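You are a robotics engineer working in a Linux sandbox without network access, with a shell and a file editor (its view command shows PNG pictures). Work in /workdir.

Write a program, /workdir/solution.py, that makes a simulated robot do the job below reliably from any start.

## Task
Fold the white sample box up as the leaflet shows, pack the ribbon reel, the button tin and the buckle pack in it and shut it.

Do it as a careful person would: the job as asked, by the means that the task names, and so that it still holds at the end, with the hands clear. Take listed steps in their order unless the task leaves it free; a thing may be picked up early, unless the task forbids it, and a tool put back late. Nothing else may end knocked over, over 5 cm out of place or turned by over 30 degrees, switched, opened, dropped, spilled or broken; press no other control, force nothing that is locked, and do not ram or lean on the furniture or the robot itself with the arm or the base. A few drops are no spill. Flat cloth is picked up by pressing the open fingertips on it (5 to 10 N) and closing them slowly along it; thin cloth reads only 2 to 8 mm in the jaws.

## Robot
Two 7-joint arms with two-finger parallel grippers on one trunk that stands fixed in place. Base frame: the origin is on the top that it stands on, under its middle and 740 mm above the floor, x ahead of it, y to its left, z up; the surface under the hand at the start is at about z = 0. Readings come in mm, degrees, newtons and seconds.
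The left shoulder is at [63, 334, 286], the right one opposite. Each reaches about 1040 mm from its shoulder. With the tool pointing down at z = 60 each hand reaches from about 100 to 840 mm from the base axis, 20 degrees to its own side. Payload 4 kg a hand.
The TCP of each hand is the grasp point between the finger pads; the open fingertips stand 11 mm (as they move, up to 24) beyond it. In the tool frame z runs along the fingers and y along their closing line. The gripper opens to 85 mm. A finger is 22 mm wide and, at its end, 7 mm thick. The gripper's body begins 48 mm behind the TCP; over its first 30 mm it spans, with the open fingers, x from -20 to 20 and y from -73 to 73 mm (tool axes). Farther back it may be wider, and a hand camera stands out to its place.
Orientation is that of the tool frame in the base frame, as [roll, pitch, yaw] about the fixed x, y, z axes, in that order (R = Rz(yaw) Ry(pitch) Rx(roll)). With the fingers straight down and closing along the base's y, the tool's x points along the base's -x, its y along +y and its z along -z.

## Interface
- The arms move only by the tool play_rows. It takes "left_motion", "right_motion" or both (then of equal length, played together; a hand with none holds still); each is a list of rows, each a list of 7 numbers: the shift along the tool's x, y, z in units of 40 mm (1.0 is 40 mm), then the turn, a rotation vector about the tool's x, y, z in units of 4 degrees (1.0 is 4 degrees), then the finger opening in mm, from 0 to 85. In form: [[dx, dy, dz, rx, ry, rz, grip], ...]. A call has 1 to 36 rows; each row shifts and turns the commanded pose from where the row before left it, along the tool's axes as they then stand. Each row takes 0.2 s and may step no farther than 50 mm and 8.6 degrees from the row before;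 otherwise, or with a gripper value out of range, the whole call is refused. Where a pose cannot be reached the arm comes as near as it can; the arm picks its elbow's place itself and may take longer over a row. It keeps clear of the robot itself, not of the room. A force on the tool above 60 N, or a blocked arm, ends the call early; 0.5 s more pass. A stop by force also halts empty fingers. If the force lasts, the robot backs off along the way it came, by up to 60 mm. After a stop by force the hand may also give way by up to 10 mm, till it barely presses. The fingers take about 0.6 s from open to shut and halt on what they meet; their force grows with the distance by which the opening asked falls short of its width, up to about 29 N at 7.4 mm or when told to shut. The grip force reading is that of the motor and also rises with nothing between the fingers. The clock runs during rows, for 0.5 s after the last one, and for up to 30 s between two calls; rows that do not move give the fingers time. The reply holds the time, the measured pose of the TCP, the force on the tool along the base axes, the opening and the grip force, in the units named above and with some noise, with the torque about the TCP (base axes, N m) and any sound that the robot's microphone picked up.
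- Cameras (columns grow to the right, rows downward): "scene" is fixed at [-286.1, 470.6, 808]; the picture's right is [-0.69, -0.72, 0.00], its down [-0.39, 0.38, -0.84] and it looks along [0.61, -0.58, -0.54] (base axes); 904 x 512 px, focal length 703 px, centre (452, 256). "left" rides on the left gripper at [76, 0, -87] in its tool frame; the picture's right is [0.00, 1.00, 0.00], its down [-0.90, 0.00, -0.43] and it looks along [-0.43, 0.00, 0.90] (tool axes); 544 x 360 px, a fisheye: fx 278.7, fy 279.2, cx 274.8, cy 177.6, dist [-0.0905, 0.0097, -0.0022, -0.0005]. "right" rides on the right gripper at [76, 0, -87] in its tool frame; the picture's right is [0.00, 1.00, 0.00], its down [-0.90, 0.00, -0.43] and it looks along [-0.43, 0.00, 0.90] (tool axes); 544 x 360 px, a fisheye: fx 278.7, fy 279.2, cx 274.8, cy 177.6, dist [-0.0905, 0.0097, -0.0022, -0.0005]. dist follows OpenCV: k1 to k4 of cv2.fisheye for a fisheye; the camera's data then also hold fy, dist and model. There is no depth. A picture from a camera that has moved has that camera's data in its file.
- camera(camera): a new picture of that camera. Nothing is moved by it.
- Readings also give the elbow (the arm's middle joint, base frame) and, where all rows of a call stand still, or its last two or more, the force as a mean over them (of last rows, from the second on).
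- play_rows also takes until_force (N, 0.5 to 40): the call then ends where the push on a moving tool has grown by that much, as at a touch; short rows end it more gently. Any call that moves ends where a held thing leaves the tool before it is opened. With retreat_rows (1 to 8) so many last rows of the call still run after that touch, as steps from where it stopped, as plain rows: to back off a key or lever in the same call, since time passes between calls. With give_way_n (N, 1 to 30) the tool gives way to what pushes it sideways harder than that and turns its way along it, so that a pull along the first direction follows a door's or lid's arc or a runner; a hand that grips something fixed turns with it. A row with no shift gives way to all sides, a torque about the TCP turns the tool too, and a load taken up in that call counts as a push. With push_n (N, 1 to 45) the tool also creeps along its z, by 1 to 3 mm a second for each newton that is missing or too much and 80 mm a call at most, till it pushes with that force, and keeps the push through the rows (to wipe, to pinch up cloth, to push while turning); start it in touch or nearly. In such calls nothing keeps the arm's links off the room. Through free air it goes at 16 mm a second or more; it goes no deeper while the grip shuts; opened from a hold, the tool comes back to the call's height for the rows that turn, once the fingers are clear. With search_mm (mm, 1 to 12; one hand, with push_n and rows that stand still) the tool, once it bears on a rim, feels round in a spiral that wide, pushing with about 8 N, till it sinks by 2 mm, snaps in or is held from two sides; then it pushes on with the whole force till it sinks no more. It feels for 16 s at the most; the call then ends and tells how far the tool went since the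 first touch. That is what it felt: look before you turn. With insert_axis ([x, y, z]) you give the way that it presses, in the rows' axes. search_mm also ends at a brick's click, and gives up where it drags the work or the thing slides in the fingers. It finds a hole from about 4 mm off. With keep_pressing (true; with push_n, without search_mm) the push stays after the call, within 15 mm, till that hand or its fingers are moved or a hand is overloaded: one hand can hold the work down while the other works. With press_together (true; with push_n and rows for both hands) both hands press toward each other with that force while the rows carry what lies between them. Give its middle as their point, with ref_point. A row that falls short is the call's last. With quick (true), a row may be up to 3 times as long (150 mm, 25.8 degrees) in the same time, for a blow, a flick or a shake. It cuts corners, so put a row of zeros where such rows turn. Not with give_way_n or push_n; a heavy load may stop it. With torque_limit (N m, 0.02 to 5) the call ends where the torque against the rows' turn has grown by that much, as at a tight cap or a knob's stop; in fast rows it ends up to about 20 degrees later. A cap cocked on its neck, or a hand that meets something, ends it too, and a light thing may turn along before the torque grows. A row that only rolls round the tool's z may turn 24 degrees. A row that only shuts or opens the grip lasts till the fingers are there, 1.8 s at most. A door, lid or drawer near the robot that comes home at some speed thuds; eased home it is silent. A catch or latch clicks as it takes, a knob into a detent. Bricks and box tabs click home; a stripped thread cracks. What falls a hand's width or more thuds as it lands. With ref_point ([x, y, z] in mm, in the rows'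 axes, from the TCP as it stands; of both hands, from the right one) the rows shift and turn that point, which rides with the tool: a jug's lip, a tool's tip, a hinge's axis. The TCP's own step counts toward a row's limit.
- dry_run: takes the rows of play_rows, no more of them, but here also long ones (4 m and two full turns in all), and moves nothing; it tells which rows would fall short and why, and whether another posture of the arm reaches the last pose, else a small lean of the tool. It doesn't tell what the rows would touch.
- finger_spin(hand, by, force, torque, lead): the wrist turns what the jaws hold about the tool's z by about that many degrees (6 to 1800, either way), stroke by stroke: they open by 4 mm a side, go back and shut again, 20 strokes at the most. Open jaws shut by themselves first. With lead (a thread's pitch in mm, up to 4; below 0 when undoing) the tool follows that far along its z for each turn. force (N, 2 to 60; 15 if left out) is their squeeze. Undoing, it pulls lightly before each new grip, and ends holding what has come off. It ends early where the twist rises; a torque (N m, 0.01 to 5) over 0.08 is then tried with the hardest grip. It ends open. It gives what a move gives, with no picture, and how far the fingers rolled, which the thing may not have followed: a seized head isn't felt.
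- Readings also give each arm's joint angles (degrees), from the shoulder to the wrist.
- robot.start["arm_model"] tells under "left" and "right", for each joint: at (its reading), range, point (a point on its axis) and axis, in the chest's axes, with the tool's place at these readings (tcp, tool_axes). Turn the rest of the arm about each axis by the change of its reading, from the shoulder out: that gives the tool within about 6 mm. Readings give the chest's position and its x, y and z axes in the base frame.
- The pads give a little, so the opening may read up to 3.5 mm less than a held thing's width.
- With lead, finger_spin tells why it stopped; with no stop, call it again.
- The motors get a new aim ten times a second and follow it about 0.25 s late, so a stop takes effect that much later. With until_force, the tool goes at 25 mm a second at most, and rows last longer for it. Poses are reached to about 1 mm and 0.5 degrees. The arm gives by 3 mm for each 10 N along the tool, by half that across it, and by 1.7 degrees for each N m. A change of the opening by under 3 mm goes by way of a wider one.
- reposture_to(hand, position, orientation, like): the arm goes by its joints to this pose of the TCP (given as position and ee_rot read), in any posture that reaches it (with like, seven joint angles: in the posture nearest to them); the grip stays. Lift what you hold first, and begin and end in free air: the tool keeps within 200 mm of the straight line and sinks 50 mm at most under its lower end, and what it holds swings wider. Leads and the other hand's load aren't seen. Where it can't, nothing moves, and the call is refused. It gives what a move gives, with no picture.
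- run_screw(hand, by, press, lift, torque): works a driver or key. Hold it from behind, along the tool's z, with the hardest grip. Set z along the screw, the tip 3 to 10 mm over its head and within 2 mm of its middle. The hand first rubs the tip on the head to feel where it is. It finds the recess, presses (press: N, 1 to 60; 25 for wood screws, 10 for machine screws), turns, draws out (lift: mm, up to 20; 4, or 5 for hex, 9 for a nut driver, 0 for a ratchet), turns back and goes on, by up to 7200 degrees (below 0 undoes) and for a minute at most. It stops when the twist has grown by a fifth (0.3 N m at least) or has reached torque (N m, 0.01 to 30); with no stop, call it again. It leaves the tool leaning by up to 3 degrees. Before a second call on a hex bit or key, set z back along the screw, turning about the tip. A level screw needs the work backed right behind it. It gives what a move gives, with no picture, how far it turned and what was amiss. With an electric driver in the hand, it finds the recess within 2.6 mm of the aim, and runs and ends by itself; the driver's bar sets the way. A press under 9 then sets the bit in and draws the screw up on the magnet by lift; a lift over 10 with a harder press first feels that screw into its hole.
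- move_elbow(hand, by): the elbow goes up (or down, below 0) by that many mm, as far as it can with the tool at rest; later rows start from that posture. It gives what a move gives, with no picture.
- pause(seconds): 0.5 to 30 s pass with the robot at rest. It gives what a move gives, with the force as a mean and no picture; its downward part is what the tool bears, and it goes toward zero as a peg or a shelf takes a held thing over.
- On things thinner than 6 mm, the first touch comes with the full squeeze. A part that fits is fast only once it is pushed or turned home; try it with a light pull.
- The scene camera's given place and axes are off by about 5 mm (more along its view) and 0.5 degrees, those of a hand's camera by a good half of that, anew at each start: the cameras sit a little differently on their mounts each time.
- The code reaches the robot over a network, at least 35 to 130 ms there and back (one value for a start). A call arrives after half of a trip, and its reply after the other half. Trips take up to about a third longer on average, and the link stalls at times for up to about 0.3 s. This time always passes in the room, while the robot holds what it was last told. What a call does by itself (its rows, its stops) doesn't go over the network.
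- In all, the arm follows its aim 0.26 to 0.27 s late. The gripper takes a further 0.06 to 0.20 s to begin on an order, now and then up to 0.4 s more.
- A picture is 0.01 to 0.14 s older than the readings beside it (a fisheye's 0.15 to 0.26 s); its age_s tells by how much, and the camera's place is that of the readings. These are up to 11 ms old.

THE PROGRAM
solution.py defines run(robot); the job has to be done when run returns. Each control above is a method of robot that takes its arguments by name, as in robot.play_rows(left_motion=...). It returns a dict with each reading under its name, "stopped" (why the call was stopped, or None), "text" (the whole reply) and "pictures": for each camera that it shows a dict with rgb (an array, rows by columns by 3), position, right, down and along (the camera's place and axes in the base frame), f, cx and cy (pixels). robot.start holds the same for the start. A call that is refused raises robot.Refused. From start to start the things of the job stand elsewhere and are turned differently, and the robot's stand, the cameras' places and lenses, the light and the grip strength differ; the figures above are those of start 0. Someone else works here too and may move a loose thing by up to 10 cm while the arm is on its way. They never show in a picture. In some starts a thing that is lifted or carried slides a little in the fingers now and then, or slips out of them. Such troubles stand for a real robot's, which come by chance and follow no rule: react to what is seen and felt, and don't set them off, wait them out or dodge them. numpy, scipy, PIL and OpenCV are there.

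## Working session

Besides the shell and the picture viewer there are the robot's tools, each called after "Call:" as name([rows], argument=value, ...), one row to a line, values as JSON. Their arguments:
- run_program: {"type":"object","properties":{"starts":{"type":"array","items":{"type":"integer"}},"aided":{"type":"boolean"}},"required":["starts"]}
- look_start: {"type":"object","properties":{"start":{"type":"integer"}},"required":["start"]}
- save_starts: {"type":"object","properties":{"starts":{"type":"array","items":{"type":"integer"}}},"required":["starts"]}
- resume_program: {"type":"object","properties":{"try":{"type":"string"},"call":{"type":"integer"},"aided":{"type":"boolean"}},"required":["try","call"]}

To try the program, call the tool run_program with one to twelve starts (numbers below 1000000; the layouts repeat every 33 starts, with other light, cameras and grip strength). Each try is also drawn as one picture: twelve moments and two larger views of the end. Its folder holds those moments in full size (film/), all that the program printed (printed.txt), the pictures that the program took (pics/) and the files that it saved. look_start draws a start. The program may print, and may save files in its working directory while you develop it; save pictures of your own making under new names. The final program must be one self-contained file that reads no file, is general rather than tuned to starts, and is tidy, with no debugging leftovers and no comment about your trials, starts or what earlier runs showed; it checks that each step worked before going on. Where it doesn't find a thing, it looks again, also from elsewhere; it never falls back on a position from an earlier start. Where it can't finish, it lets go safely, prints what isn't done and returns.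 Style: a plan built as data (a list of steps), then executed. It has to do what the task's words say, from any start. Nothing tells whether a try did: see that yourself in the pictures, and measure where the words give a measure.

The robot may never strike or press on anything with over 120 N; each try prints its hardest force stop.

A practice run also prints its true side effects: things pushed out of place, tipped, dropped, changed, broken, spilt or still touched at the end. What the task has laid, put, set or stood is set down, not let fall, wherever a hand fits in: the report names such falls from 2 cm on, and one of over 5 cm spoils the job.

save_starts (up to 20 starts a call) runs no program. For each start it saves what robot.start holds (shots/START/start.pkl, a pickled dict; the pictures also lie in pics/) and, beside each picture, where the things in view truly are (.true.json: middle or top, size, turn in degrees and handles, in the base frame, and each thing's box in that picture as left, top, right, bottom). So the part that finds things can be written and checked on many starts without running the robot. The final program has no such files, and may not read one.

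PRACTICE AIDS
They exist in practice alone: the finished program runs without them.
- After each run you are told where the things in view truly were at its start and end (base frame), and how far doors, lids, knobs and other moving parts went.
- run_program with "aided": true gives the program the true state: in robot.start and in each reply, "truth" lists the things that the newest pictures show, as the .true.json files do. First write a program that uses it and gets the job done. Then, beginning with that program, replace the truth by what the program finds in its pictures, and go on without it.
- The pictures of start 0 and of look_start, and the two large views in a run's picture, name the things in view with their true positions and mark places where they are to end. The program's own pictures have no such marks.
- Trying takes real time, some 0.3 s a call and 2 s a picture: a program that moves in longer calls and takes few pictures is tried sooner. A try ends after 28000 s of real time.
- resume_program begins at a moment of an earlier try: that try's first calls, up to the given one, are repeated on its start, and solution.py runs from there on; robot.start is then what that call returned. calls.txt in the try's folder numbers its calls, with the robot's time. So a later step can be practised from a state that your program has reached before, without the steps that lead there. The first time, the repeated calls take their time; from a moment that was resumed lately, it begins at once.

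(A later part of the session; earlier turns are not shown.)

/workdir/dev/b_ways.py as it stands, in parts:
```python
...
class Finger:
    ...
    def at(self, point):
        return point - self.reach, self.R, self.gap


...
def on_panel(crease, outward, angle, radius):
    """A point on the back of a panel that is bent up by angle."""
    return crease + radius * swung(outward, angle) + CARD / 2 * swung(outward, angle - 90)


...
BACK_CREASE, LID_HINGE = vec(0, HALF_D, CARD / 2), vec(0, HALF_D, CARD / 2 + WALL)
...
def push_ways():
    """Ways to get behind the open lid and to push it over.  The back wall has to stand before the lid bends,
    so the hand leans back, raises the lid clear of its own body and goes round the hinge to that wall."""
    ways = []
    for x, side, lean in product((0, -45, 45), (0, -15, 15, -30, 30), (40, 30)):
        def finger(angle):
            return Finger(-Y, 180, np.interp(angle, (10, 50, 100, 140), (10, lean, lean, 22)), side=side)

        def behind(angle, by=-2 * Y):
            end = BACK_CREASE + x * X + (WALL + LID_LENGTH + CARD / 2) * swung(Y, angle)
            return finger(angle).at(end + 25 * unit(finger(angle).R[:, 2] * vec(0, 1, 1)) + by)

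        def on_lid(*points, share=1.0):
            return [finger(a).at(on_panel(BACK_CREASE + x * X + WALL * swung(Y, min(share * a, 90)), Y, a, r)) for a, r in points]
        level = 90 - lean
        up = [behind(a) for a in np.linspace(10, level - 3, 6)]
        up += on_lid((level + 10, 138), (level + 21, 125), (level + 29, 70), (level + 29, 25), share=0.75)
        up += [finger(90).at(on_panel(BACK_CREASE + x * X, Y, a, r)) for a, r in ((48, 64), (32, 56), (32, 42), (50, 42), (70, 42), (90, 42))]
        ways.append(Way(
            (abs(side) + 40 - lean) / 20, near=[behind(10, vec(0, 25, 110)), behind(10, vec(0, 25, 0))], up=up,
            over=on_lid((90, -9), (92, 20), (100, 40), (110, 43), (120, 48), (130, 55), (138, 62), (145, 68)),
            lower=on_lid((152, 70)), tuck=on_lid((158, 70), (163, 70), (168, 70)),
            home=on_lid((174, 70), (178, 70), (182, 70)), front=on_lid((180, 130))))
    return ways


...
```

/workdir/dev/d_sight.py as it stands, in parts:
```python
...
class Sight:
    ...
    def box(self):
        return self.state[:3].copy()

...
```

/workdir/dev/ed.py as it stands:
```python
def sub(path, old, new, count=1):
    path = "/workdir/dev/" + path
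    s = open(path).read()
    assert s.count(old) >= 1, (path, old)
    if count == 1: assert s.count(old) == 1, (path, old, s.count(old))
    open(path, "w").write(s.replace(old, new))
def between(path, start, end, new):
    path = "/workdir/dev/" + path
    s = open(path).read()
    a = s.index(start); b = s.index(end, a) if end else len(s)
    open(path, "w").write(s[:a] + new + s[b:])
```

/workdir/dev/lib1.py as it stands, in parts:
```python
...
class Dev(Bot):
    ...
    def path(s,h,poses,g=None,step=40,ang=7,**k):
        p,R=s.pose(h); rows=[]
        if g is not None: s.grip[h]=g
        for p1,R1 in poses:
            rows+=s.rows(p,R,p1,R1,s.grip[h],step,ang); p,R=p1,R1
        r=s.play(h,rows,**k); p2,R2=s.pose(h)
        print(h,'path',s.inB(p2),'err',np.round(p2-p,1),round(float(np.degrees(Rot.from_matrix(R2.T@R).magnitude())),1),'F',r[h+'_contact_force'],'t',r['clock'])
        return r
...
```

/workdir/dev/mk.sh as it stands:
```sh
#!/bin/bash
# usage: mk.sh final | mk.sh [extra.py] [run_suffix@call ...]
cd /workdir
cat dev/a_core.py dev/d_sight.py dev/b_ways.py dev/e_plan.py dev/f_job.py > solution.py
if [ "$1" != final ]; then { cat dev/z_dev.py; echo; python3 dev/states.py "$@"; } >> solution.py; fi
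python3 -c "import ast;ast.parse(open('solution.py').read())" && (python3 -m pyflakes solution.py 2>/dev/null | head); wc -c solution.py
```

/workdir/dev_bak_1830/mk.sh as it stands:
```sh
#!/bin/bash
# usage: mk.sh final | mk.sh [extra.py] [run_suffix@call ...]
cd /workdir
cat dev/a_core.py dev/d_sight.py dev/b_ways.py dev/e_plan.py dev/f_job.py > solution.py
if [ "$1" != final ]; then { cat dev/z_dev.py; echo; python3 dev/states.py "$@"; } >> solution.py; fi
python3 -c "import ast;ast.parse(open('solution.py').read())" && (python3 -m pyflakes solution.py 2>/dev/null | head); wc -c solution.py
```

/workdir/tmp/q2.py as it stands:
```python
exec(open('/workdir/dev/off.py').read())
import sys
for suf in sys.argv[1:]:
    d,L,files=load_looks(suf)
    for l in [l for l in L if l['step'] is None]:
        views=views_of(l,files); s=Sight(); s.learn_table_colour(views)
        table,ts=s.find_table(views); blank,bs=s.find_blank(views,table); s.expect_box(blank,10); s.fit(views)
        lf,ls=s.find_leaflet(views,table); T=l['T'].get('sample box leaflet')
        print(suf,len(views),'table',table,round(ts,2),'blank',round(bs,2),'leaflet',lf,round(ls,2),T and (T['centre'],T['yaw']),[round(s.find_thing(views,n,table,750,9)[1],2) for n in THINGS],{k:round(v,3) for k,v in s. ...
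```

```bash
cd /workdir; cat dev/seg.sh; D='let_go|go<hover|stay<hold|hold<begin|reach<|<reach|raise_el|park|release|search|likeliest|fit@|come_down|travel'; W=200 dev/seg.sh 082_start59 "== shut" 14 "$D"; python3 tmp/q2.py 082_start58 082_start46 082_start52
```

```text
#!/bin/bash
# seg.sh run_suffix from_pattern n [drop pattern]
d=$(ls -d /workdir/runs/*$1 | tail -1)
awk "/$2/,0" $d/log.txt | grep -vE "${4:-let_go|go<hover|come_down|park|stay<hold|hold<begin}" | sed -E 's/<work_through//; s/\[ +/[/g; s/ +/ /g; s/ t[0-9]+\]/]/; s/\. / /g; s/\.\]/]/g; s/ sd\[[^]]*\]//; s/stopped in row/row/; s/; the commanded pose.*one//' | cut -c1-${W:-170} | head -${3:-40}
== shut: lid at call 524, box [271.6 281.2 -25.4]
 [541] move<begin L[45.4 337.1 146.9] F[1.1 -0 1.2] g0 H21 | 
 [542] move<shut L[44.9 112.8 52.7] F[0.3 4.1 -0.6] g0 H21 | lbe=90 back=88 rbe=90 lid=-0
 [543] shut L[44.4 99 110 ] F[-1.3 5.3 0.2] g0 H20 touch | lbe=93 back=91 rbe=93 box[274 287 -25] tilt15
!! shut: Trouble the lid catches on something
== shut: lid at call 555, box [237.5 231.7 -34.1]
 [575] move<begin L[46.2 334.1 147.1] F[-0.3 0.3 -0.6] g0 H19 | 
 [576] move<shut L[44.2 110.6 57.5] F[0.2 2.3 -0.1] g0 H20 | back=77 rbe=89 lid=30 box[234 229 -36]
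 [577] shut L[44.6 51.8 111 ] F[0.9 0.6 0.5] g0 H20 | back=90 lid=50
 [578] move<shut R[-31.9 -140.2 92.2] F[-0.4 0.1 -0.2] g0 E37/96 | 
 [579] move<shut L[45 44.3 104.9] F[-0.3 0.5 0.9] g0 E36/96 | lbe=90 lid=57
 [580] move<shut R[-34.6 -79.6 86.1] F[-0.5 -2.9 0 ] g0 E37/106 | flap=106
 [581] shut L[44.9 41.8 99.6] F[0.3 4 5.4] g0 E39/100 | lid=62 flap=114
 [582] move<shut R[-35.8 -81.9 85.6] F[0.2 -2 -1.6] g0 E34/97 | 
082_start58 7 table [ 310.  -378.   134.5] 0.51 blank 0.91 leaflet [ 300.  -489.   146.5] 0.77 ([249.0, -569.0, 133.0], 148.0) [np.float64(0.77), np.float64(0.45), np.float64(0.66)] {'left': np.float32(0.033), 'right': np.float32(0.028), 'scene': np.float32(0.023)}
082_start58 16 table [ 310.  -378.   134.5] 0.48 blank 0.83 leaflet [ 300. -491.  148.] 0.79 ([249.0, -569.0, 133.0], 148.0) [np.float64(0.75), np.float64(0.43), np.float64(0.65)] {'left': np.float32(0.032), 'right': np.float32(0.029), 'scene': np.float32(0.023)}
082_start46 7 table [-42.  208.   89.5] 0.43 blank 0.73 leaflet [-69.  182.  101.5] 0.78 None [np.float64(0.79), np.float64(0.49), np.float64(0.54)] {'left': np.float32(0.005), 'right': np.float32(-0.008), 'scene': np.float32(0.001)}
082_start52 7 table [  0.  264.   90.5] 0.32 blank 0.89 leaflet [-29.  288.   93.5] 0.7 None [np.float64(0.68), np.float64(0.45), np.float64(0.63)] {'left': np.float32(0.04), 'right': np.float32(0.047), 'scene': np.float32(0.029)}
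```

```bash
cd /workdir; cat dev/d_sight.py
```

```text
# ---------------------------------------------------------------- seeing

CAMERAS = HANDS + ("scene",)


class View:
    """A picture as planes of lightness and colour; what the robot itself hides is NaN in them."""

    def __init__(self, camera, data, balls):
        self.camera = camera
        self.position = vec(*data["position"])
        self.axes = np.array([data[key] for key in ("right", "down", "along")])
        self.focal, self.centre = vec(data["f"], data.get("fy", data["f"])), vec(data["cx"], data["cy"])
        self.lens = data.get("dist")
        rgb = data["rgb"].astype(np.float32)
        red, green, blue = np.log(cv2.GaussianBlur(rgb, (0, 0), 1.2) + 4).transpose(2, 0, 1)
        self.light = np.log(cv2.GaussianBlur(rgb, (0, 0), 0.6).mean(2) + 4)
        self.green, self.warm, self.red = green - 0.58 * red - 0.42 * blue, red - blue, red - green
        self.plain = (np.maximum(red, green) < np.log(246)) & (self.light > np.log(60)) & (self.warm < 0.48)
        self.rays = self.cast_rays()
        self.hidden = self.covered(balls)
        self.light[self.hidden] = np.nan
        self.planes = {}

    def bent(self, angle):
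        """How far from the middle, in focal lengths, a ray at this angle to the axis lands."""
        if self.lens is None:
            return np.tan(np.minimum(angle, 1.4))
        return angle * np.polyval([*self.lens[::-1], 1], np.minimum(angle, 1.3) ** 2)

    def cast_rays(self):
        """The directions of every third pixel."""
        height, width = self.light.shape
        flat = (np.mgrid[1:height:3, 1:width:3][::-1].transpose(1, 2, 0) - self.centre) / self.focal
        angles = np.linspace(0, 1.3, 200)
        angle = np.interp(np.linalg.norm(flat, axis=2), self.bent(angles), angles)[..., None]
        return np.dstack([np.sin(angle) * unit(flat + 1e-9), np.cos(angle)]) @ self.axes

    def in_full(self, mask):
        return cv2.resize(mask.astype(np.uint8), self.light.shape[::-1], interpolation=cv2.INTER_NEAREST) > 0

    def covered(self, balls):
        to = balls[:, :3] - self.position
        grazing = (to ** 2).sum(1) - balls[:, 3] ** 2
        apart = grazing > 45 ** 2
        return self.in_full((self.rays @ to[apart].T > np.sqrt(grazing[apart])).any(2) | (self.rays @ self.axes[2] < cos(59)))

    def bare_table(self, room):
        """The pixels that would show the table if the box were not there."""
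        heights = np.arange(0, min(self.position[2], 280), 35)
        points = self.position + np.multiply.outer(heights - self.position[2], self.rays / np.minimum(self.rays[..., 2:], -1e-3))
        return self.in_full((room.on_table(points[0]) > 8) & (room.look_up(room.space, points) > 15).all(0)) & ~self.hidden

    def project(self, points, error=np.zeros(6)):
        """Pixels of points; error is the shift and turn of the camera on its mount."""
        q = ((points - self.position) @ self.axes.T - error[:3]) @ turn(error[3:])
        off_axis = np.hypot(q[..., :1], q[..., 1:2]) + 1e-9
        return self.centre + self.focal * q[..., :2] / off_axis * self.bent(np.arctan2(off_axis, q[..., 2:]))

    @staticmethod
    def read(plane, pixels):
        return cv2.remap(plane, pixels.astype(np.float32), None, cv2.INTER_LINEAR, borderValue=np.nan)


def mean_seen(values):
    return np.nansum(values, 0) / np.maximum(np.isfinite(values).sum(0), 1)


def level_grid(middle, cells, step, z=0.0):
    """Points (x, y, 3) of a level square with so many cells each way from its middle."""
    grid = np.mgrid[-cells:cells + 1, -cells:cells + 1, :1][..., 0].transpose(1, 2, 0) * float(step)
    return grid + vec(middle[0], middle[1], z)


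def match(evidence, points, weights, middle, span, yaws, step):
    """The pose within span of middle at which the weighted points gather the most evidence, and how much."""
    cells, rim = int(span / step), int(np.hypot(points[:, 0], points[:, 1]).max() / step) + 1
    scores = np.zeros((len(yaws), 2 * cells + 1, 2 * cells + 1))
    for z in np.unique(points[:, 2]):
        layer = evidence(level_grid(middle, cells + rim, step, z)).astype(np.float32)
        here = points[:, 2] == z
        for score, yaw in zip(scores, yaws):
            kernel = np.zeros((2 * rim + 1, 2 * rim + 1), np.float32)
            np.add.at(kernel, tuple(np.round(points[here] @ spin(yaw).T / step).astype(int).T[:2] + rim), weights[here])
            score += cv2.matchTemplate(layer, kernel, cv2.TM_CCORR)
    k, i, j = np.unravel_index(scores.argmax(), scores.shape)
    return vec(middle[0] + (i - cells) * step, middle[1] + (j - cells) * step, yaws[k]), scores.max()


def pattern(outlines, band, step, z=0.0, depth=None):
    """Points in a flat shape (to some depth) that weigh 1 in all, and points round it that weigh -1."""
    grid = level_grid((0, 0), int((max(abs(o).max() for o in outlines) + band) / step) + 1, step, z)
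    filled = ndimage.binary_closing(np.any([inside(o, grid) for o in outlines], 0))
    core = filled & (ndimage.distance_transform_edt(filled) * step <= (depth or np.inf))
    ring = ~filled & (ndimage.distance_transform_edt(~filled) * step <= band)
    return grid[core | ring], (core / core.sum() - ring / ring.sum())[core | ring]


THINGS = {"ribbon reel": disc(52), "button tin": disc(50), "buckle pack": oblong(42, 75)}
COLOURED = {"ribbon reel": [disc(43)], "button tin": [disc(50)],
            "buckle pack": [oblong(42, 20) + vec(0, y) for y in (-27.5, 27.5)]}
CREASES = [name for name in PANELS if name != "floor"]


def card_rim(step=7):
    """For each panel, points along its edge as cut and the direction out of the panel at each."""
    rims = {}
    for name, (*_, outline) in PANELS.items():
        corners = np.c_[outline, np.full(len(outline), CARD / 2)]
        points, outward = [], []
        for a, b in zip(corners, np.roll(corners, -1, 0)):
            run = along(a, b, step)[1:-1]
            normal = np.cross(unit(b - a), Z)
            points += [*run]
            outward += [normal * np.sign(normal @ (a - corners.mean(0)))] * len(run)
        rims[name] = np.array(points), np.array(outward)
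    tabs = rims["inner"][0]
    tabs[(tabs[:, 1] == INNER_END) & (abs(abs(tabs[:, 0]) - 53) < 18), 1] -= 2.8
    return rims


RIMS = card_rim()


def pierced(outline, eye, rays):
    """Which of the rays from an eye pass through a panel; all in the panel's own frame."""
    corners = np.c_[outline, np.zeros(len(outline))]
    normals = np.cross(np.roll(corners, -1, 0) - corners, Z)
    normals = np.vstack([normals * np.sign(normals[0] @ (corners[0] - corners.mean(0))), -Z, Z])
    gaps = ((np.vstack([corners, 0 * Z, CARD * Z]) - eye) * normals).sum(1)
    rates = rays @ normals.T + 1e-9
    return np.where(rates < 0, gaps / rates, 0).max(1) < np.where(rates > 0, gaps / rates, np.inf).min(1)


class Sight:
    """Finds things in pictures.  It keeps an estimate, with its spread, of the box's pose, of the angles
    of its creases and of how each camera sits on its mount."""

    def __init__(self):
        self.state = np.zeros(3 + len(CREASES) + 6 * len(CAMERAS))
        self.spread = np.diag(np.r_[np.full(3 + len(CREASES), 0.2), [1.6, 1.6, 3.6, 0.2, 0.2, 0.25] * 2, 6, 6, 10, 0.6, 0.6, 0.6] ** 2)
        self.table_green, self.room = {}, None

    @property
    def box(self):
        return self.state[:3].copy()

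    @property
    def angles(self):
        return dict(zip(CREASES, self.state[3:]))

    @staticmethod
    def mount(camera):
        return 3 + len(CREASES) + 6 * CAMERAS.index(camera) + np.arange(6)

    def expect(self, index, value, doubt):
        self.state[index] = value
        self.spread[index, :] = self.spread[:, index] = 0
        self.spread[index, index] = np.square(doubt)

    def expect_box(self, pose, doubt):
        self.expect([0, 1, 2], pose, vec(doubt, doubt, doubt / 3))

    def expect_angle(self, name, angle, doubt):
        self.expect(3 + CREASES.index(name), angle, doubt)

    def learn_table_colour(self, views):
        """For each camera: the table is the greenest of the large, dull areas."""
        for camera in CAMERAS:
            green = np.concatenate([v.green[v.plain & ~v.hidden] for v in views if v.camera == camera])
            counts, edges = np.histogram(green, 200, (-0.1, 0.1))
            counts = ndimage.gaussian_filter1d(counts.astype(float), 2)
            peaks = np.flatnonzero((counts == ndimage.maximum_filter1d(counts, 9)) & (counts > 0.2 * counts.max()))
            self.table_green[camera] = edges[peaks[-1]]

    def plane(self, view, kind):
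        """How much each pixel looks like a kind of thing."""
        if kind not in view.planes:
            view.planes[kind] = np.where(view.hidden, np.nan, self.likeness(view, kind)).astype(np.float32)
        return view.planes[kind].copy()

    def likeness(self, view, kind):
        tint = view.green - self.table_green[view.camera]
        table = view.plain & (abs(tint) < 0.014) & ~view.hidden
        usual, warmth = (np.median(view.light[table]), np.median(view.warm[table])) if table.sum() > 2000 else (5.0, 0.25)
        table &= view.light < usual + 0.27
        if kind == "table":
            return table
        if kind == "anything":
            return np.ones_like(tint)
        if kind == "coloured":
            return (abs(tint) > 0.07) | (view.warm > warmth + 0.25)
        if kind in ("card", "paper"):
            pale = (view.light > usual + (0.05 if kind == "card" else -0.2)) & (abs(tint) < 0.07)
            return 1.0 * (~table & pale & (view.warm < max(0.42, warmth + 0.2))) - table
        if kind == "covered table":
            signs = [(view.light - usual - 0.28) / 0.04, (-0.011 - tint) / 0.005, (view.warm - warmth - 0.13) / 0.05]
            return np.clip(np.max(signs, 0), -1, 1) * (view.light > usual - 1) * (view.bare_table(self.room) if self.room else 1)
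        if kind == "board":
            value = np.clip((usual - view.light) / 0.3, -0.5, 1) + np.clip(tint / 0.025, -1, 1)
            return np.where((abs(tint) > 0.07) | (view.warm > 0.48), 1, value)
        if kind == "ribbon reel":
            return (view.red > 0.5) & (tint < -0.25) & (view.warm - view.red < 0.25)
        if kind == "button tin":
            return ndimage.binary_fill_holes((tint > 0.075) & (view.red < 0.03) & (abs(view.warm - 0.18) < 0.22))
        return (view.warm < -0.1) & (tint < -0.03)

    def pixels(self, view, points):
        return view.project(points, self.state[self.mount(view.camera)])

    def silhouette(self, view, angles=()):
        """Where the box should be in a view, with some of its creases at other angles."""
        mask = np.zeros(view.light.shape, np.uint8)
        for name, (R, t) in panel_frames({**self.angles, **dict(angles)}).items():
            border = self.pixels(view, place(self.box, BORDERS[name] @ R.T + t))
            cv2.fillPoly(mask, [np.round(border * 8).astype(np.int32)], 1, shift=3)
        return mask

    def evidence(self, views, kind, at_box=None):
        """A function that tells how much points of the room look like a kind of thing in these views;
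        at_box is what the box's own pixels are to count as."""
        planes = [self.plane(view, kind) for view in views]
        for view, plane in zip(views, planes if at_box is not None else []):
            plane[cv2.dilate(self.silhouette(view), np.ones((7, 7), np.uint8)) > view.hidden] = at_box
        return lambda points: mean_seen(np.array([v.read(plane, self.pixels(v, points)) for v, plane in zip(views, planes)]))

    def find_table(self, views):
        """The table's pose, with y toward either long edge."""
        evidence = self.evidence(views, "table")
        pose, _ = match(evidence, *pattern([TABLE], 80, 16), (0, 0), 800, np.arange(0, 180, 2.0), 16)
        return match(evidence, *pattern([TABLE], 24, 6, depth=24), pose, 42, pose[2] + np.arange(-3, 3.1, 0.5), 6)

    def find_leaflet(self, views, table):
        """The pose of the middle of the leaflet's lower edge, with y the way that it leans."""
        points, weights = pattern([oblong(LEAFLET_W, 264)], 33, 11)
        height = np.round((points[:, 1] + 132) / 33) / 9
        points = points[:, :1] * X + (height + 1 / 18)[:, None] * LEAFLET_TOP
        points[:, 2] = np.maximum(points[:, 2], 0)
        evidence = self.evidence(views, "paper", -1)
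        yaws = table[2] + np.r_[np.arange(-48, 49, 6), np.arange(132, 229, 6)]
        pose, _ = match(evidence, points, weights, table, 500, yaws, 12)
        return match(evidence, points, weights, pose, 25, pose[2] + np.arange(-6, 6.1, 1.5), 5)

    def find_blank(self, views, table):
        outlines = [panel[3] for panel in PANELS.values()]
        evidence = self.evidence(views, "card")
        pose, _ = match(evidence, *pattern(outlines, 24, 8, depth=40), table, 600, np.arange(0, 360, 4.0), 8)
        return match(evidence, *pattern(outlines, 12, 3, depth=12), pose, 24, pose[2] + np.arange(-4, 4.1), 3)

    def find_thing(self, views, name, middle, span, base, by_colour=True):
        """The pose of a trimming that rests at the height base, told by its colour or else by its outline."""
        evidence = self.evidence(views, name) if by_colour else self.evidence(views, "covered table", -1)
        outlines, top, round_ = COLOURED[name] if by_colour else [THINGS[name]], base + THING_HEIGHT, len(THINGS[name]) > 4
        yaws = [0.0] if round_ else np.arange(0, 180, 12.0)
        pose, _ = match(evidence, *pattern(outlines, 20, 4, top), middle, span, yaws, 4)
        yaws = [0.0] if round_ else pose[2] + np.arange(-14, 15, 2)
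        pose, score = match(evidence, *pattern(outlines, 8, 1, top - 6), pose, 14, yaws, 1)
        return pose, score if by_colour else score - 0.45

    def find_board(self, views, middle):
        return match(self.evidence(views, "board"), *pattern([BOARD], 12, 3, BOARD_HEIGHT, 18), middle, 120,
                     np.arange(0, 180, 2.0), 3)

    def find_clutter(self, views, table, board):
        """Points of the table where something coloured lies, other than on the board, and unseen ones next to them."""
        grid = place(table, level_grid((0, 0), 125, 6))
        bare, coloured, seen = (self.evidence(views, kind)(grid) for kind in ("table", "coloured", "anything"))
        elsewhere = (oblong_distance(BOARD, unplace(board, grid)) > 25) & (oblong_distance(TABLE, unplace(table, grid)) < 0)
        covered = ndimage.binary_opening((coloured > bare + 0.1) & elsewhere, np.ones((7, 7)))
        return grid[ndimage.binary_dilation(covered, iterations=15, mask=(seen == 0) & elsewhere)]

    def outline(self, view):
        """Where the box's outline should run in a view: a function of the state that gives its points in
        the box frame, and the direction out of the box at each, in the picture."""
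        eye, frames = unplace(self.box, view.position), panel_frames(self.angles)
        faces, ends, owners = [], [], []
        for name, (R, t) in frames.items():
            rim, outward = RIMS[name]
            sight = rim - (eye - t) @ R
            face = rim - CARD / 2 * np.sign(sight[:, 2] * (sight * outward).sum(1))[:, None] * Z
            past = unit(np.cross(sight, np.cross(outward, Z)))
            past *= np.sign((past * outward).sum(1))[:, None]
            faces.append(face)
            ends.append(np.array([face, face + np.cross(outward, Z), face + 0.4 * past]) @ R.T + t)
            owners += [name] * len(rim)
        ends = np.concatenate(ends, 1)
        at, ahead, out = self.pixels(view, place(self.box, ends))
        normal = unit((ahead - at)[:, ::-1] * vec(1, -1) + 1e-9)
        normal *= np.sign((normal * (out - at)).sum(1))[:, None]
        beside = view.read(np.float32(self.silhouette(view)), at[:, None] + vec(-5, -3, 3.5, 6)[:, None] * normal[:, None])
        which = (beside[:, :2] > 0.5).all(1) & (beside[:, 2:] < 0.5).all(1)
        for name, (R, t) in frames.items():
            which[which] = ~pierced(PANELS[name][3], (eye - t) @ R, (ends[2, which] - eye) @ R)
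        faces, owners = np.vstack(faces)[which], np.array(owners)[which]

        def points(state):
            return np.vstack([faces[owners == name] @ R.T + t for name, (R, t) in panel_frames(dict(zip(CREASES, state[3:]))).items()])
        return points, normal[which]

    def search(self, views, span):
        """Moves the estimate, by up to span, to where the outline best parts card from table."""
        planes = [self.plane(view, "covered table") for view in views]
        for step in (span / 12, span / 40):
            offsets = np.mgrid[-12:13, -12:13, -6:7].reshape(3, -1).T * vec(step, step, step / 3)
            poses, score = self.box + offsets, np.zeros(len(offsets))
            for view, plane in zip(views, planes):
                points, normal = self.outline(view)
                if len(normal):
                    at = self.pixels(view, place_each(poses, points(self.state)[::3]))
                    across = (2 + 0.6 * step) * normal[::3]
                    score += np.nansum(view.read(plane, at - across) - view.read(plane, at + across), 1)
            self.expect_box(poses[score.argmax()], 1.5 * step)

    def favours(self, views, angles, rather_than):
        """From -1 to 1: how much better one set of angles than another explains the views."""
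        votes = []
        for view in views:
            sign = self.silhouette(view, angles).astype(int) - self.silhouette(view, rather_than)
            clear = cv2.erode(np.uint8(sign != 0), np.ones((5, 5), np.uint8)) > view.hidden
            votes.append((sign * self.plane(view, "covered table"))[clear])
        votes = np.concatenate(votes)
        return votes.sum() / (np.count_nonzero(votes) + 200)

    def likeliest(self, views, candidates):
        """Of some sets of the creases' angles, the one that best parts card from table; or none, if none is
        clearly better than the estimate."""
        planes = [np.nan_to_num(self.plane(view, "covered table")) for view in views] if candidates else []

        def score(angles):
            return sum(np.vdot(self.silhouette(view, angles), plane) for view, plane in zip(views, planes)) + 100 * (not angles)
        return max([{}, *candidates], key=score)

    def edges(self, view, reach):
        """Measures across the outline for a step in lightness that parts card from table.  Gives the offsets
        found, how they change with the state, and how many places were in view."""
        points, normal = self.outline(view)
        if not len(normal):
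            return np.zeros(0), np.zeros((0, len(self.state))), 0

        def pixels(state):
            return view.project(place(state[:3], points(state)), state[self.mount(view.camera)])
        at = pixels(self.state)
        steps = np.arange(-reach - 5, reach + 5.1, 0.5)
        across = at[:, None] + steps[:, None] * normal[:, None]
        lines = np.exp(view.read(view.light, across[:, 6:-6]))
        seen = np.isfinite(lines).all(1)
        lines = np.nan_to_num(lines, nan=1.0)
        covered = np.nan_to_num(view.read(self.plane(view, "covered table"), across))
        parting = np.clip(ndimage.correlate1d(covered, np.repeat([1, 0, -1], (7, 3, 7)) / 14, 1)[:, 8:-8], 0, 1)
        fall, steps = (lines[:, :-4] - lines[:, 4:]) / lines.max(1, keepdims=True), steps[8:-8]
        merit = np.sqrt(abs(fall)) * np.where(fall > 0, 1, parting) * (0.3 + parting)
        best = (merit * (1 - 0.5 * (steps / (reach + 1)) ** 2))[:, 2:-2].argmax(1) + 2
        peak = np.take_along_axis(fall, best[:, None] + np.arange(-2, 3), 1)
        peak *= np.sign(peak[:, 2:3])
        _, slope, curve = np.polynomial.polynomial.polyfit(np.linspace(-1, 1, 5), peak.T, 2)
        summit = -slope / np.minimum(2 * curve, -1e-6)
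        offset = steps[best] + summit
        good = seen & (peak[:, 2] > 0.05) & (abs(summit) < 0.8) & (lines.min(1) > 40)
        slopes = np.zeros((len(at), len(self.state)))
        for i in np.r_[:3 + len(CREASES), self.mount(view.camera)]:
            slopes[:, i] = ((pixels(self.state + 0.1 * np.eye(len(self.state))[i]) - at) * normal).sum(1) / 0.1
        return offset[good], slopes[good], seen.sum()

    def fit(self, views):
        """Improves the estimate by the box's outline in these views.  Gives the share of the outline that
        agrees with it, and how many places of it were in view."""
        before, belief = self.state.copy(), np.linalg.inv(self.spread)
        for reach, scale in ((10, 4.0), (6, 2.0), (4, 1.0), (3, 0.7)):
            offsets, slopes, counts = zip(*[self.edges(view, reach) for view in views])
            offsets, slopes, change = np.concatenate(offsets), np.vstack(slopes), np.zeros(len(before))
            for _ in range(6):
                misfit = offsets - slopes @ change
                weighted = slopes.T / (1 + (misfit / scale) ** 2) ** 2 / (2.5 * scale) ** 2
                knowledge = belief + weighted @ slopes
                change = np.linalg.solve(knowledge, weighted @ offsets + belief @ (before - self.state))
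            self.state += change
        self.spread = np.linalg.inv(knowledge)
        return (abs(misfit) < 1.5).sum() / max(sum(counts), 1), sum(counts)
```

```bash
cd /workdir; D='let_go|go<hover|stay<hold|hold<begin|reach<|<reach|raise_el|park|release|search|likeliest|fit@|come_down|travel|move<begin'; for r in runs/082_* runs/081_*; do s=${r#runs/}; echo $s; W=200 dev/seg.sh $s "== shut" 3 "$D" | tail -2; done
```

```text
082_start39
 [508] move<shut L[45.8 115 54.5] F[-0.2 2.8 -0.6] g0 H20 | back=84 lid=0
 [509] shut L[43.6 49.7 112.1] F[0.1 1.1 1.2] g0 H19 | rbe=91 lbe=91 back=90 lid=54
082_start46
 [576] move<shut L[46 113.1 55.3] F[0.5 3.1 -1.7] g0 E24/72 H20 | rbe=90 back=89 lbe=90
 [577] shut L[44.5 50 110.5] F[-0 1.6 1.3] g0 E16/70 H20 | back=90 lid=55
082_start47
 [769] move<shut R[-0.4 114 53.2] F[-0.1 3.1 -0.6] g0 H18 | rbe=89 back=86 tilt2
 [770] shut R[0.5 50.6 112.1] F[-0.6 1.1 1 ] g0 H19 | rbe=91 back=90 lbe=91 lid=54
082_start48
 [463] move<shut L[-0.3 112.9 54.3] F[-1.1 3 -1.2] g0 H20 | lbe=90 lid=3 back=89 rbe=90
 [464] shut L[-0.3 51.6 112 ] F[-0.3 0.4 1.3] g0 H20 | lid=54
082_start51
 [550] move<shut R[-2.8 111.4 54.8] F[0.7 3 -1.8] g0 H20 | lbe=90 back=88 rbe=90 tilt2
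 [551] shut R[-5.4 49.9 112.1] F[0.2 1.9 0.7] g0 H20 | back=90 lid=54
082_start52
 [602] move<shut L[45.1 113.6 57.2] F[-0.8 2.7 -0.8] g0 E116/40 H20 | rbe=89 back=87
 [603] shut L[48.8 53.2 114.8] F[-0.4 0.8 0.4] g0 E81/40 H20 | back=90 lid=51
082_start56
 [592] move<shut R[-45.9 111.1 57.5] F[0 5 -0.6] g0 H19 | front=90 rbe=90 back=90 lbe=90 lid=0 tilt2
 [593] shut R[-51.2 50 113.7] F[-1.1 1.5 1 ] g0 E55/225 J[28 64 -66 82 -124 -46 -30] H18 | lid=53
082_start57
 [516] move<shut L[0.1 112.9 56.4] F[-0.1 2.6 -1.5] g0 H20 | lid=-0 back=86
 [517] shut L[0.3 50.7 112.9] F[-0.5 1.5 1.6] g0 H19 | lid=52 back=90
082_start58
082_start59
 [542] move<shut L[44.9 112.8 52.7] F[0.3 4.1 -0.6] g0 H21 | lbe=90 back=88 rbe=90 lid=-0
 [543] shut L[44.4 99 110 ] F[-1.3 5.3 0.2] g0 H20 touch | lbe=93 back=91 rbe=93 box[274 287 -25] tilt15
082_start61
 [527] move<shut R[0.6 115 52.4] F[1.7 3.3 -1.2] g0 H21 | lid=0 back=84
 [528] shut R[-0.1 50.7 112.7] F[-0.8 1.9 0.7] g0 H20 | lid=53 rbe=92 back=90 lbe=91
082_start62
 [546] move<shut L[43.5 115.1 58.4] F[-1.1 2.7 -1 ] g0 H19 | lid=12 rbe=89 back=85 lbe=89 tilt2
 [547] shut L[39.6 50.1 112.5] F[-2 1.5 1.8] g0 E81/33 H20 | lid=54 back=90
081_start40
```

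```bash
cd /workdir; cat > tmp/ed1.py <<'EOF'
import sys; sys.path.insert(0,'/workdir/dev')
from ed import *
sub('b_ways.py', '''    so the hand leans back, raises the lid clear of its own body and goes round the hinge to that wall."""''',
'''    so the hand leans back, raises the lid clear of its own body and goes round the hinge to that wall.
    It eases off before it goes up to the lid again, or its friction would lift the box."""''')
sub('b_ways.py', '''        level = 90 - lean
''', '''
        def on_wall(*points):
            return [finger(90).at(on_panel(BACK_CREASE + x * X, Y, a, r)) for a, r in points]
        level = 90 - lean
''')
sub('b_ways.py', '''        up += [finger(90).at(on_panel(BACK_CREASE + x * X, Y, a, r)) for a, r in ((48, 64), (32, 56), (32, 42), (50, 42), (70, 42), (90, 42))]
''', '''        up += on_wall((48, 64), (32, 56), (32, 42), (50, 42), (70, 42), (90, 42))
''')
sub('b_ways.py', '''over=on_lid((90, -9), (92, 20), (100, 40), (110, 43), (120, 48), (130, 55), (138, 62), (145, 68)),''',
'''over=on_wall((68, 42), (68, 75)) + on_lid((92, 25), (100, 35), (110, 42), (120, 48), (130, 55), (138, 62), (145, 68)),''')
EOF
python3 tmp/ed1.py; cat dev/z_dev.py; cat tmp/pl.sh; dev/mk.sh
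```

```text
# ================================================================ development glue
import pickle, base64, traceback, sys
np.set_printoptions(precision=1, suppress=True, linewidth=220)
SHORT = {"front wall": "front", "wall top": "top", "inner wall": "inner", "back wall": "back", "lid flap": "flap",
         "left lid wing": "left wing", "right lid wing": "right wing", "": "box"}
LOG, LOOKS, DEV = open("log.txt", "w"), [], {}
def log(*a): print(*a, file=LOG, flush=True)
def abbr(n): return ''.join(w[0] for w in n.split()) if ' ' in n else n


class Spy:
    def __init__(self, robot, count=0):
        self.r, self.count, self.T, self.Refused, self.start, self.told, self.pics = robot, count, {}, robot.Refused, robot.start, {}, []
        self.keep(robot.start)

    def keep(self, reply):
        self.seen = set()
        for t in reply.get("truth") or []:
            n = t["name"].replace("white sample box", "").strip()
            self.T[SHORT.get(n, n)] = t
            self.seen.add(SHORT.get(n, n))

    def true_box(self):
        b = self.T.get("box")
        return vec(*b["centre"][:2], b["yaw"]) if b else None

    def __getattr__(self, name):
        def call(**k):
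            reply = getattr(self.r, name)(**k)
            self.count += 1
            self.keep(reply)
            if name == "dry_run":
                if "short" in reply["text"] or not DEV.get("dry"): log("  DRY", reply["text"][:200]); DEV["dry"] = 1
                return reply
            if name == "camera":
                self.pics.append(self.count)
                return reply
            job = DEV["job"]; f = sys._getframe(1); names = []
            while f and len(names) < 3:
                if f.f_code.co_name not in ("play", "shift", "wrapped", "call"): names.append(f.f_code.co_name)
                f = f.f_back
            s = f"  [{self.count} t{reply['clock']:.0f}] {'<'.join(names[:2])}"
            for hand in HANDS:
                if hand + "_motion" in k or name == "pause" and not (job.held and job.held[0] == hand):
                    F = vec(*reply.get(hand + "_mean force", reply[hand + "_contact_force"]))
                    s += f" {hand[0].upper()}{unplace(job.box, vec(*reply[hand + '_position']))} F{F @ spin(job.box[2])} g{reply[hand + '_finger_gap']:.0f}"
            off = [round(np.linalg.norm(posture(h, vec(*reply[h + '_position'])[None], Rotation.from_euler('xyz', reply[h + '_ee_rot'], degrees=True).as_matrix()[None])[1][0] - reply[h + '_elbow'])) for h in HANDS]
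            if max(off) > 60 or name == "move_elbow": s += f" E{off[0]}/{off[1]}"
            for h in HANDS:
                if h + "_motion" in k or k.get("hand") == h:
                    q = vec(*reply[h + "_joint angles"])
                    if q[1] < 3 or abs(q[2]) > 45 or DEV.get("joints"): s += f" J{np.round(q).astype(int)}"
            if job.held: s += f" H{reply[job.held[0] + '_contact_force'][2]:.0f}"
            if reply.get("heard"): s += f" HEARD {reply['heard']}"
            if reply.get("stopped"): s += " touch" if "as was asked" in reply["stopped"] else " STOP " + reply["stopped"][:110]
            m = re.search(r"\(row[^)]*short[^)]*\)", reply["text"]) or re.search(r".{0,50}(short|could not|can't).{0,50}", reply["text"])
            if m: s += " TEXT " + m[0][:90]; DEV["short"] = DEV.get("short", 0) + 1
            if "would meet" in reply["text"]:
                keep, job.arms.reply = job.arms.reply, reply
                a, b = (job.arms.centres(h)[0] for h in HANDS); job.arms.reply = keep
                G = cdist(a, b) - ARM_RADII - ARM_RADII[:, None]; s += f" BALLS {G.min():.0f} {np.unravel_index(G.argmin(), G.shape)}".replace("np.int64", "")
                s += " elbow off " + str([round(np.linalg.norm(posture(h, *(x[None] for x in (vec(*reply[h + '_position']), Rotation.from_euler('xyz', reply[h + '_ee_rot'], degrees=True).as_matrix())))[1][0] - reply[h + '_elbow'])) for h in HANDS])
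            ch = {n: t["now"] for n, t in self.T.items() if "now" in t and abs(t["now"] - self.told.get(n, 0)) > 1.5}
            self.told.update(ch)
            s += " | " + " ".join(f"{abbr(n)}={a:.0f}" for n, a in ch.items())
            if "box" in self.seen:
                b = self.true_box()
                if np.abs(b - self.told.get("_", 0)).max() > 2.5: s += f" box{b}"; self.told["_"] = b
                if self.T["box"]["tilt"] > 1: s += f" tilt{self.T['box']['tilt']}"
            log(s)
            return reply
        return call


def wrap_method(cls, name, before=None, after=None):
    plain = getattr(cls, name)
    def wrapped(self, *a, **k):
        token = before(self, *a, **k) if before else None
        try:
            out = plain(self, *a, **k)
        except (Trouble, Moved) as e:
            if not getattr(e, "told", 0): e.told = 1; log(f"!! {name}: {type(e).__name__} {e}"); DEV["troubles"].append(f"{DEV['spy'].count}:{DEV.get('step')}:{str(e)[:40] or 'moved'}")
            raise
        if after: after(self, out, token, *a, **k)
        return out
    setattr(cls, name, wrapped)


def before_fit(sight, views):
    spy = DEV["spy"]
    LOOKS.append(dict(count=spy.count, calls=[v.call for v in views], cams=[v.camera for v in views], balls=[v.balls for v in views], state=sight.state.copy(), spread=sight.spread.copy(),
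                      green=dict(sight.table_green), T=dict(spy.T), seen=set(spy.seen), step=DEV.get("step")))
    return sight.box
def after_fit(sight, out, old, views):
    spy = DEV["spy"]; b = spy.true_box(); s = f"  fit@{spy.count} share {out[0]:.2f} n{out[1]} moved{sight.box - old} sd{np.sqrt(np.diag(sight.spread)[:3])}"
    if b is not None and "box" in spy.seen:
        e = sight.box - b; e[2] = wrap(e[2]); s += f" ERR{e}"; DEV["err"].append(np.hypot(*e[:2]))
        s += " " + " ".join(f"{abbr(n)}:{a:.0f}/{spy.T[n]['now']:.0f}" for n, a in sight.angles.items() if n in spy.seen and abs(a - spy.T[n]["now"]) > 6)
    log(s)
wrap_method(Sight, "fit", before_fit, after_fit)
wrap_method(Sight, "favours", None, lambda s, out, t, *a: log(f"  favours {out:.2f}"))
wrap_method(Sight, "search", lambda s, *a: s.box, lambda s, out, t, *a: log(f"  search moved {s.box - t}"))
def after_likely(s, out, t, views, cands):
    if cands: log("  likeliest", out, "true", {n: round(DEV["spy"].T[n]["now"]) for n in cands[0] if n in DEV["spy"].T})
wrap_method(Sight, "likeliest", None, after_likely)
def after_thing(s, out, t, views, name, *a):
    T = DEV["spy"].T.get(name)
    log(f"  find {name}@{DEV['spy'].count} {out[0]} score {out[1]:.2f}", T and f"true {T['centre']} yaw {T['yaw']} tilt {T['tilt']}")
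wrap_method(Sight, "find_thing", None, after_thing)
def after_view(v, out, t, camera, data, balls): v.call, v.balls = DEV["spy"].count, balls
wrap_method(View, "__init__", None, after_view)
def before_step(job, step):
    DEV["step"] = abbr(step.name) + step.action[0]; log(f"== {step} at call {DEV['spy'].count}, box {job.box}")
for action in ("fold", "tuck_in", "curl", "lock", "swing_up", "shut", "pack"): wrap_method(Job, action, before_step)
def before_slide(job, legs):
    DEV["step"] = "slide"; DEV["slides"] += 1; log("== slide", *[f"{h} {g.P[-1]} {p[0]}->{p[-1]} ({len(p)})" for h, g, p in legs])
wrap_method(Job, "slide", before_slide)
def save_state(job, todo):
    spy = DEV["spy"]
    state = dict(count=spy.count, T=spy.T, clock=job.arms.reply['clock'], sight={k: v for k, v in job.sight.__dict__.items() if k != 'room'}, room=DEV["room"], angles=job.angles, loose=job.loose, packed=job.packed,
                 placed=job.placed, held=job.held and job.held[0], gap=job.arms.gap, todo=[str(s) for s in todo])
    pickle.dump(state, open(f"state{spy.count:04d}.pkl", "wb")); pickle.dump(LOOKS, open("looks.pkl", "wb"))
    if DEV.get("until") and DEV["until"](job, todo): raise SystemExit
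wrap_method(Job, "next_step", save_state)
def keep_room(room, *a): DEV["room"] = a
wrap_method(Room, "__init__", keep_room)
final_run, plain_init, plain_survey, plain_plan = run, Job.__init__, Job.survey, make_plan


def run(robot):
    global make_plan
    def misfit(t):
        T, now = pickle.loads(base64.b64decode(STATE[t]))["T"], Spy(robot).T
        return abs(t - robot.start["clock"]) / 10 + np.mean([np.linalg.norm(np.subtract(T[n]["centre"], now[n]["centre"])) for n in now if n in T and "centre" in T[n]] or [0])
    state = pickle.loads(base64.b64decode(STATE[min(STATE, key=misfit)])) if STATE and robot.start["clock"] > 1 else None
    spy = Spy(robot, state["count"] if state else 0)
    DEV.update(spy=spy, troubles=[], err=[0], slides=0)
    def init(job, robot):
        plain_init(job, robot); DEV["job"] = job
        if state:
            spy.T = {**state["T"], **spy.T}
            job.sight.__dict__.update(state["sight"]); job.room = job.sight.room = Room(*state["room"]); job.arms.gap = state["gap"]
            job.angles, job.loose, job.packed, job.placed = (state[k] for k in ("angles", "loose", "packed", "placed"))
            job.held = state["held"] and (state["held"], None)
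            job.survey = lambda: None
    Job.__init__ = init
    if state: make_plan = lambda: [s for s in plain_plan() if str(s) in state["todo"] or s.name == "front" and "roll and lock: front" in state["todo"]]
    try:
        final_run(spy)
    except SystemExit:
        pass
    except Exception:
        log(traceback.format_exc()); print(traceback.format_exc()[-500:])
    pickle.dump(LOOKS, open("looks.pkl", "wb"))
    print(f"calls {spy.count} t{DEV['job'].arms.reply['clock']:.0f} cpu{time.process_time():.0f} slides {DEV['slides']} maxerr {max(DEV['err']):.1f} short {DEV.get('short', 0)}", *DEV["troubles"][:8], sep="; ")
#!/bin/bash
cd /workdir; export OMP_NUM_THREADS=1 OPENBLAS_NUM_THREADS=1
printf "%s\n" "$@" | timeout 570 xargs -P2 -n3 python3 tmp/t7.py 2>&1 | grep -v "^plan" | sort -n
112319 solution.py
```

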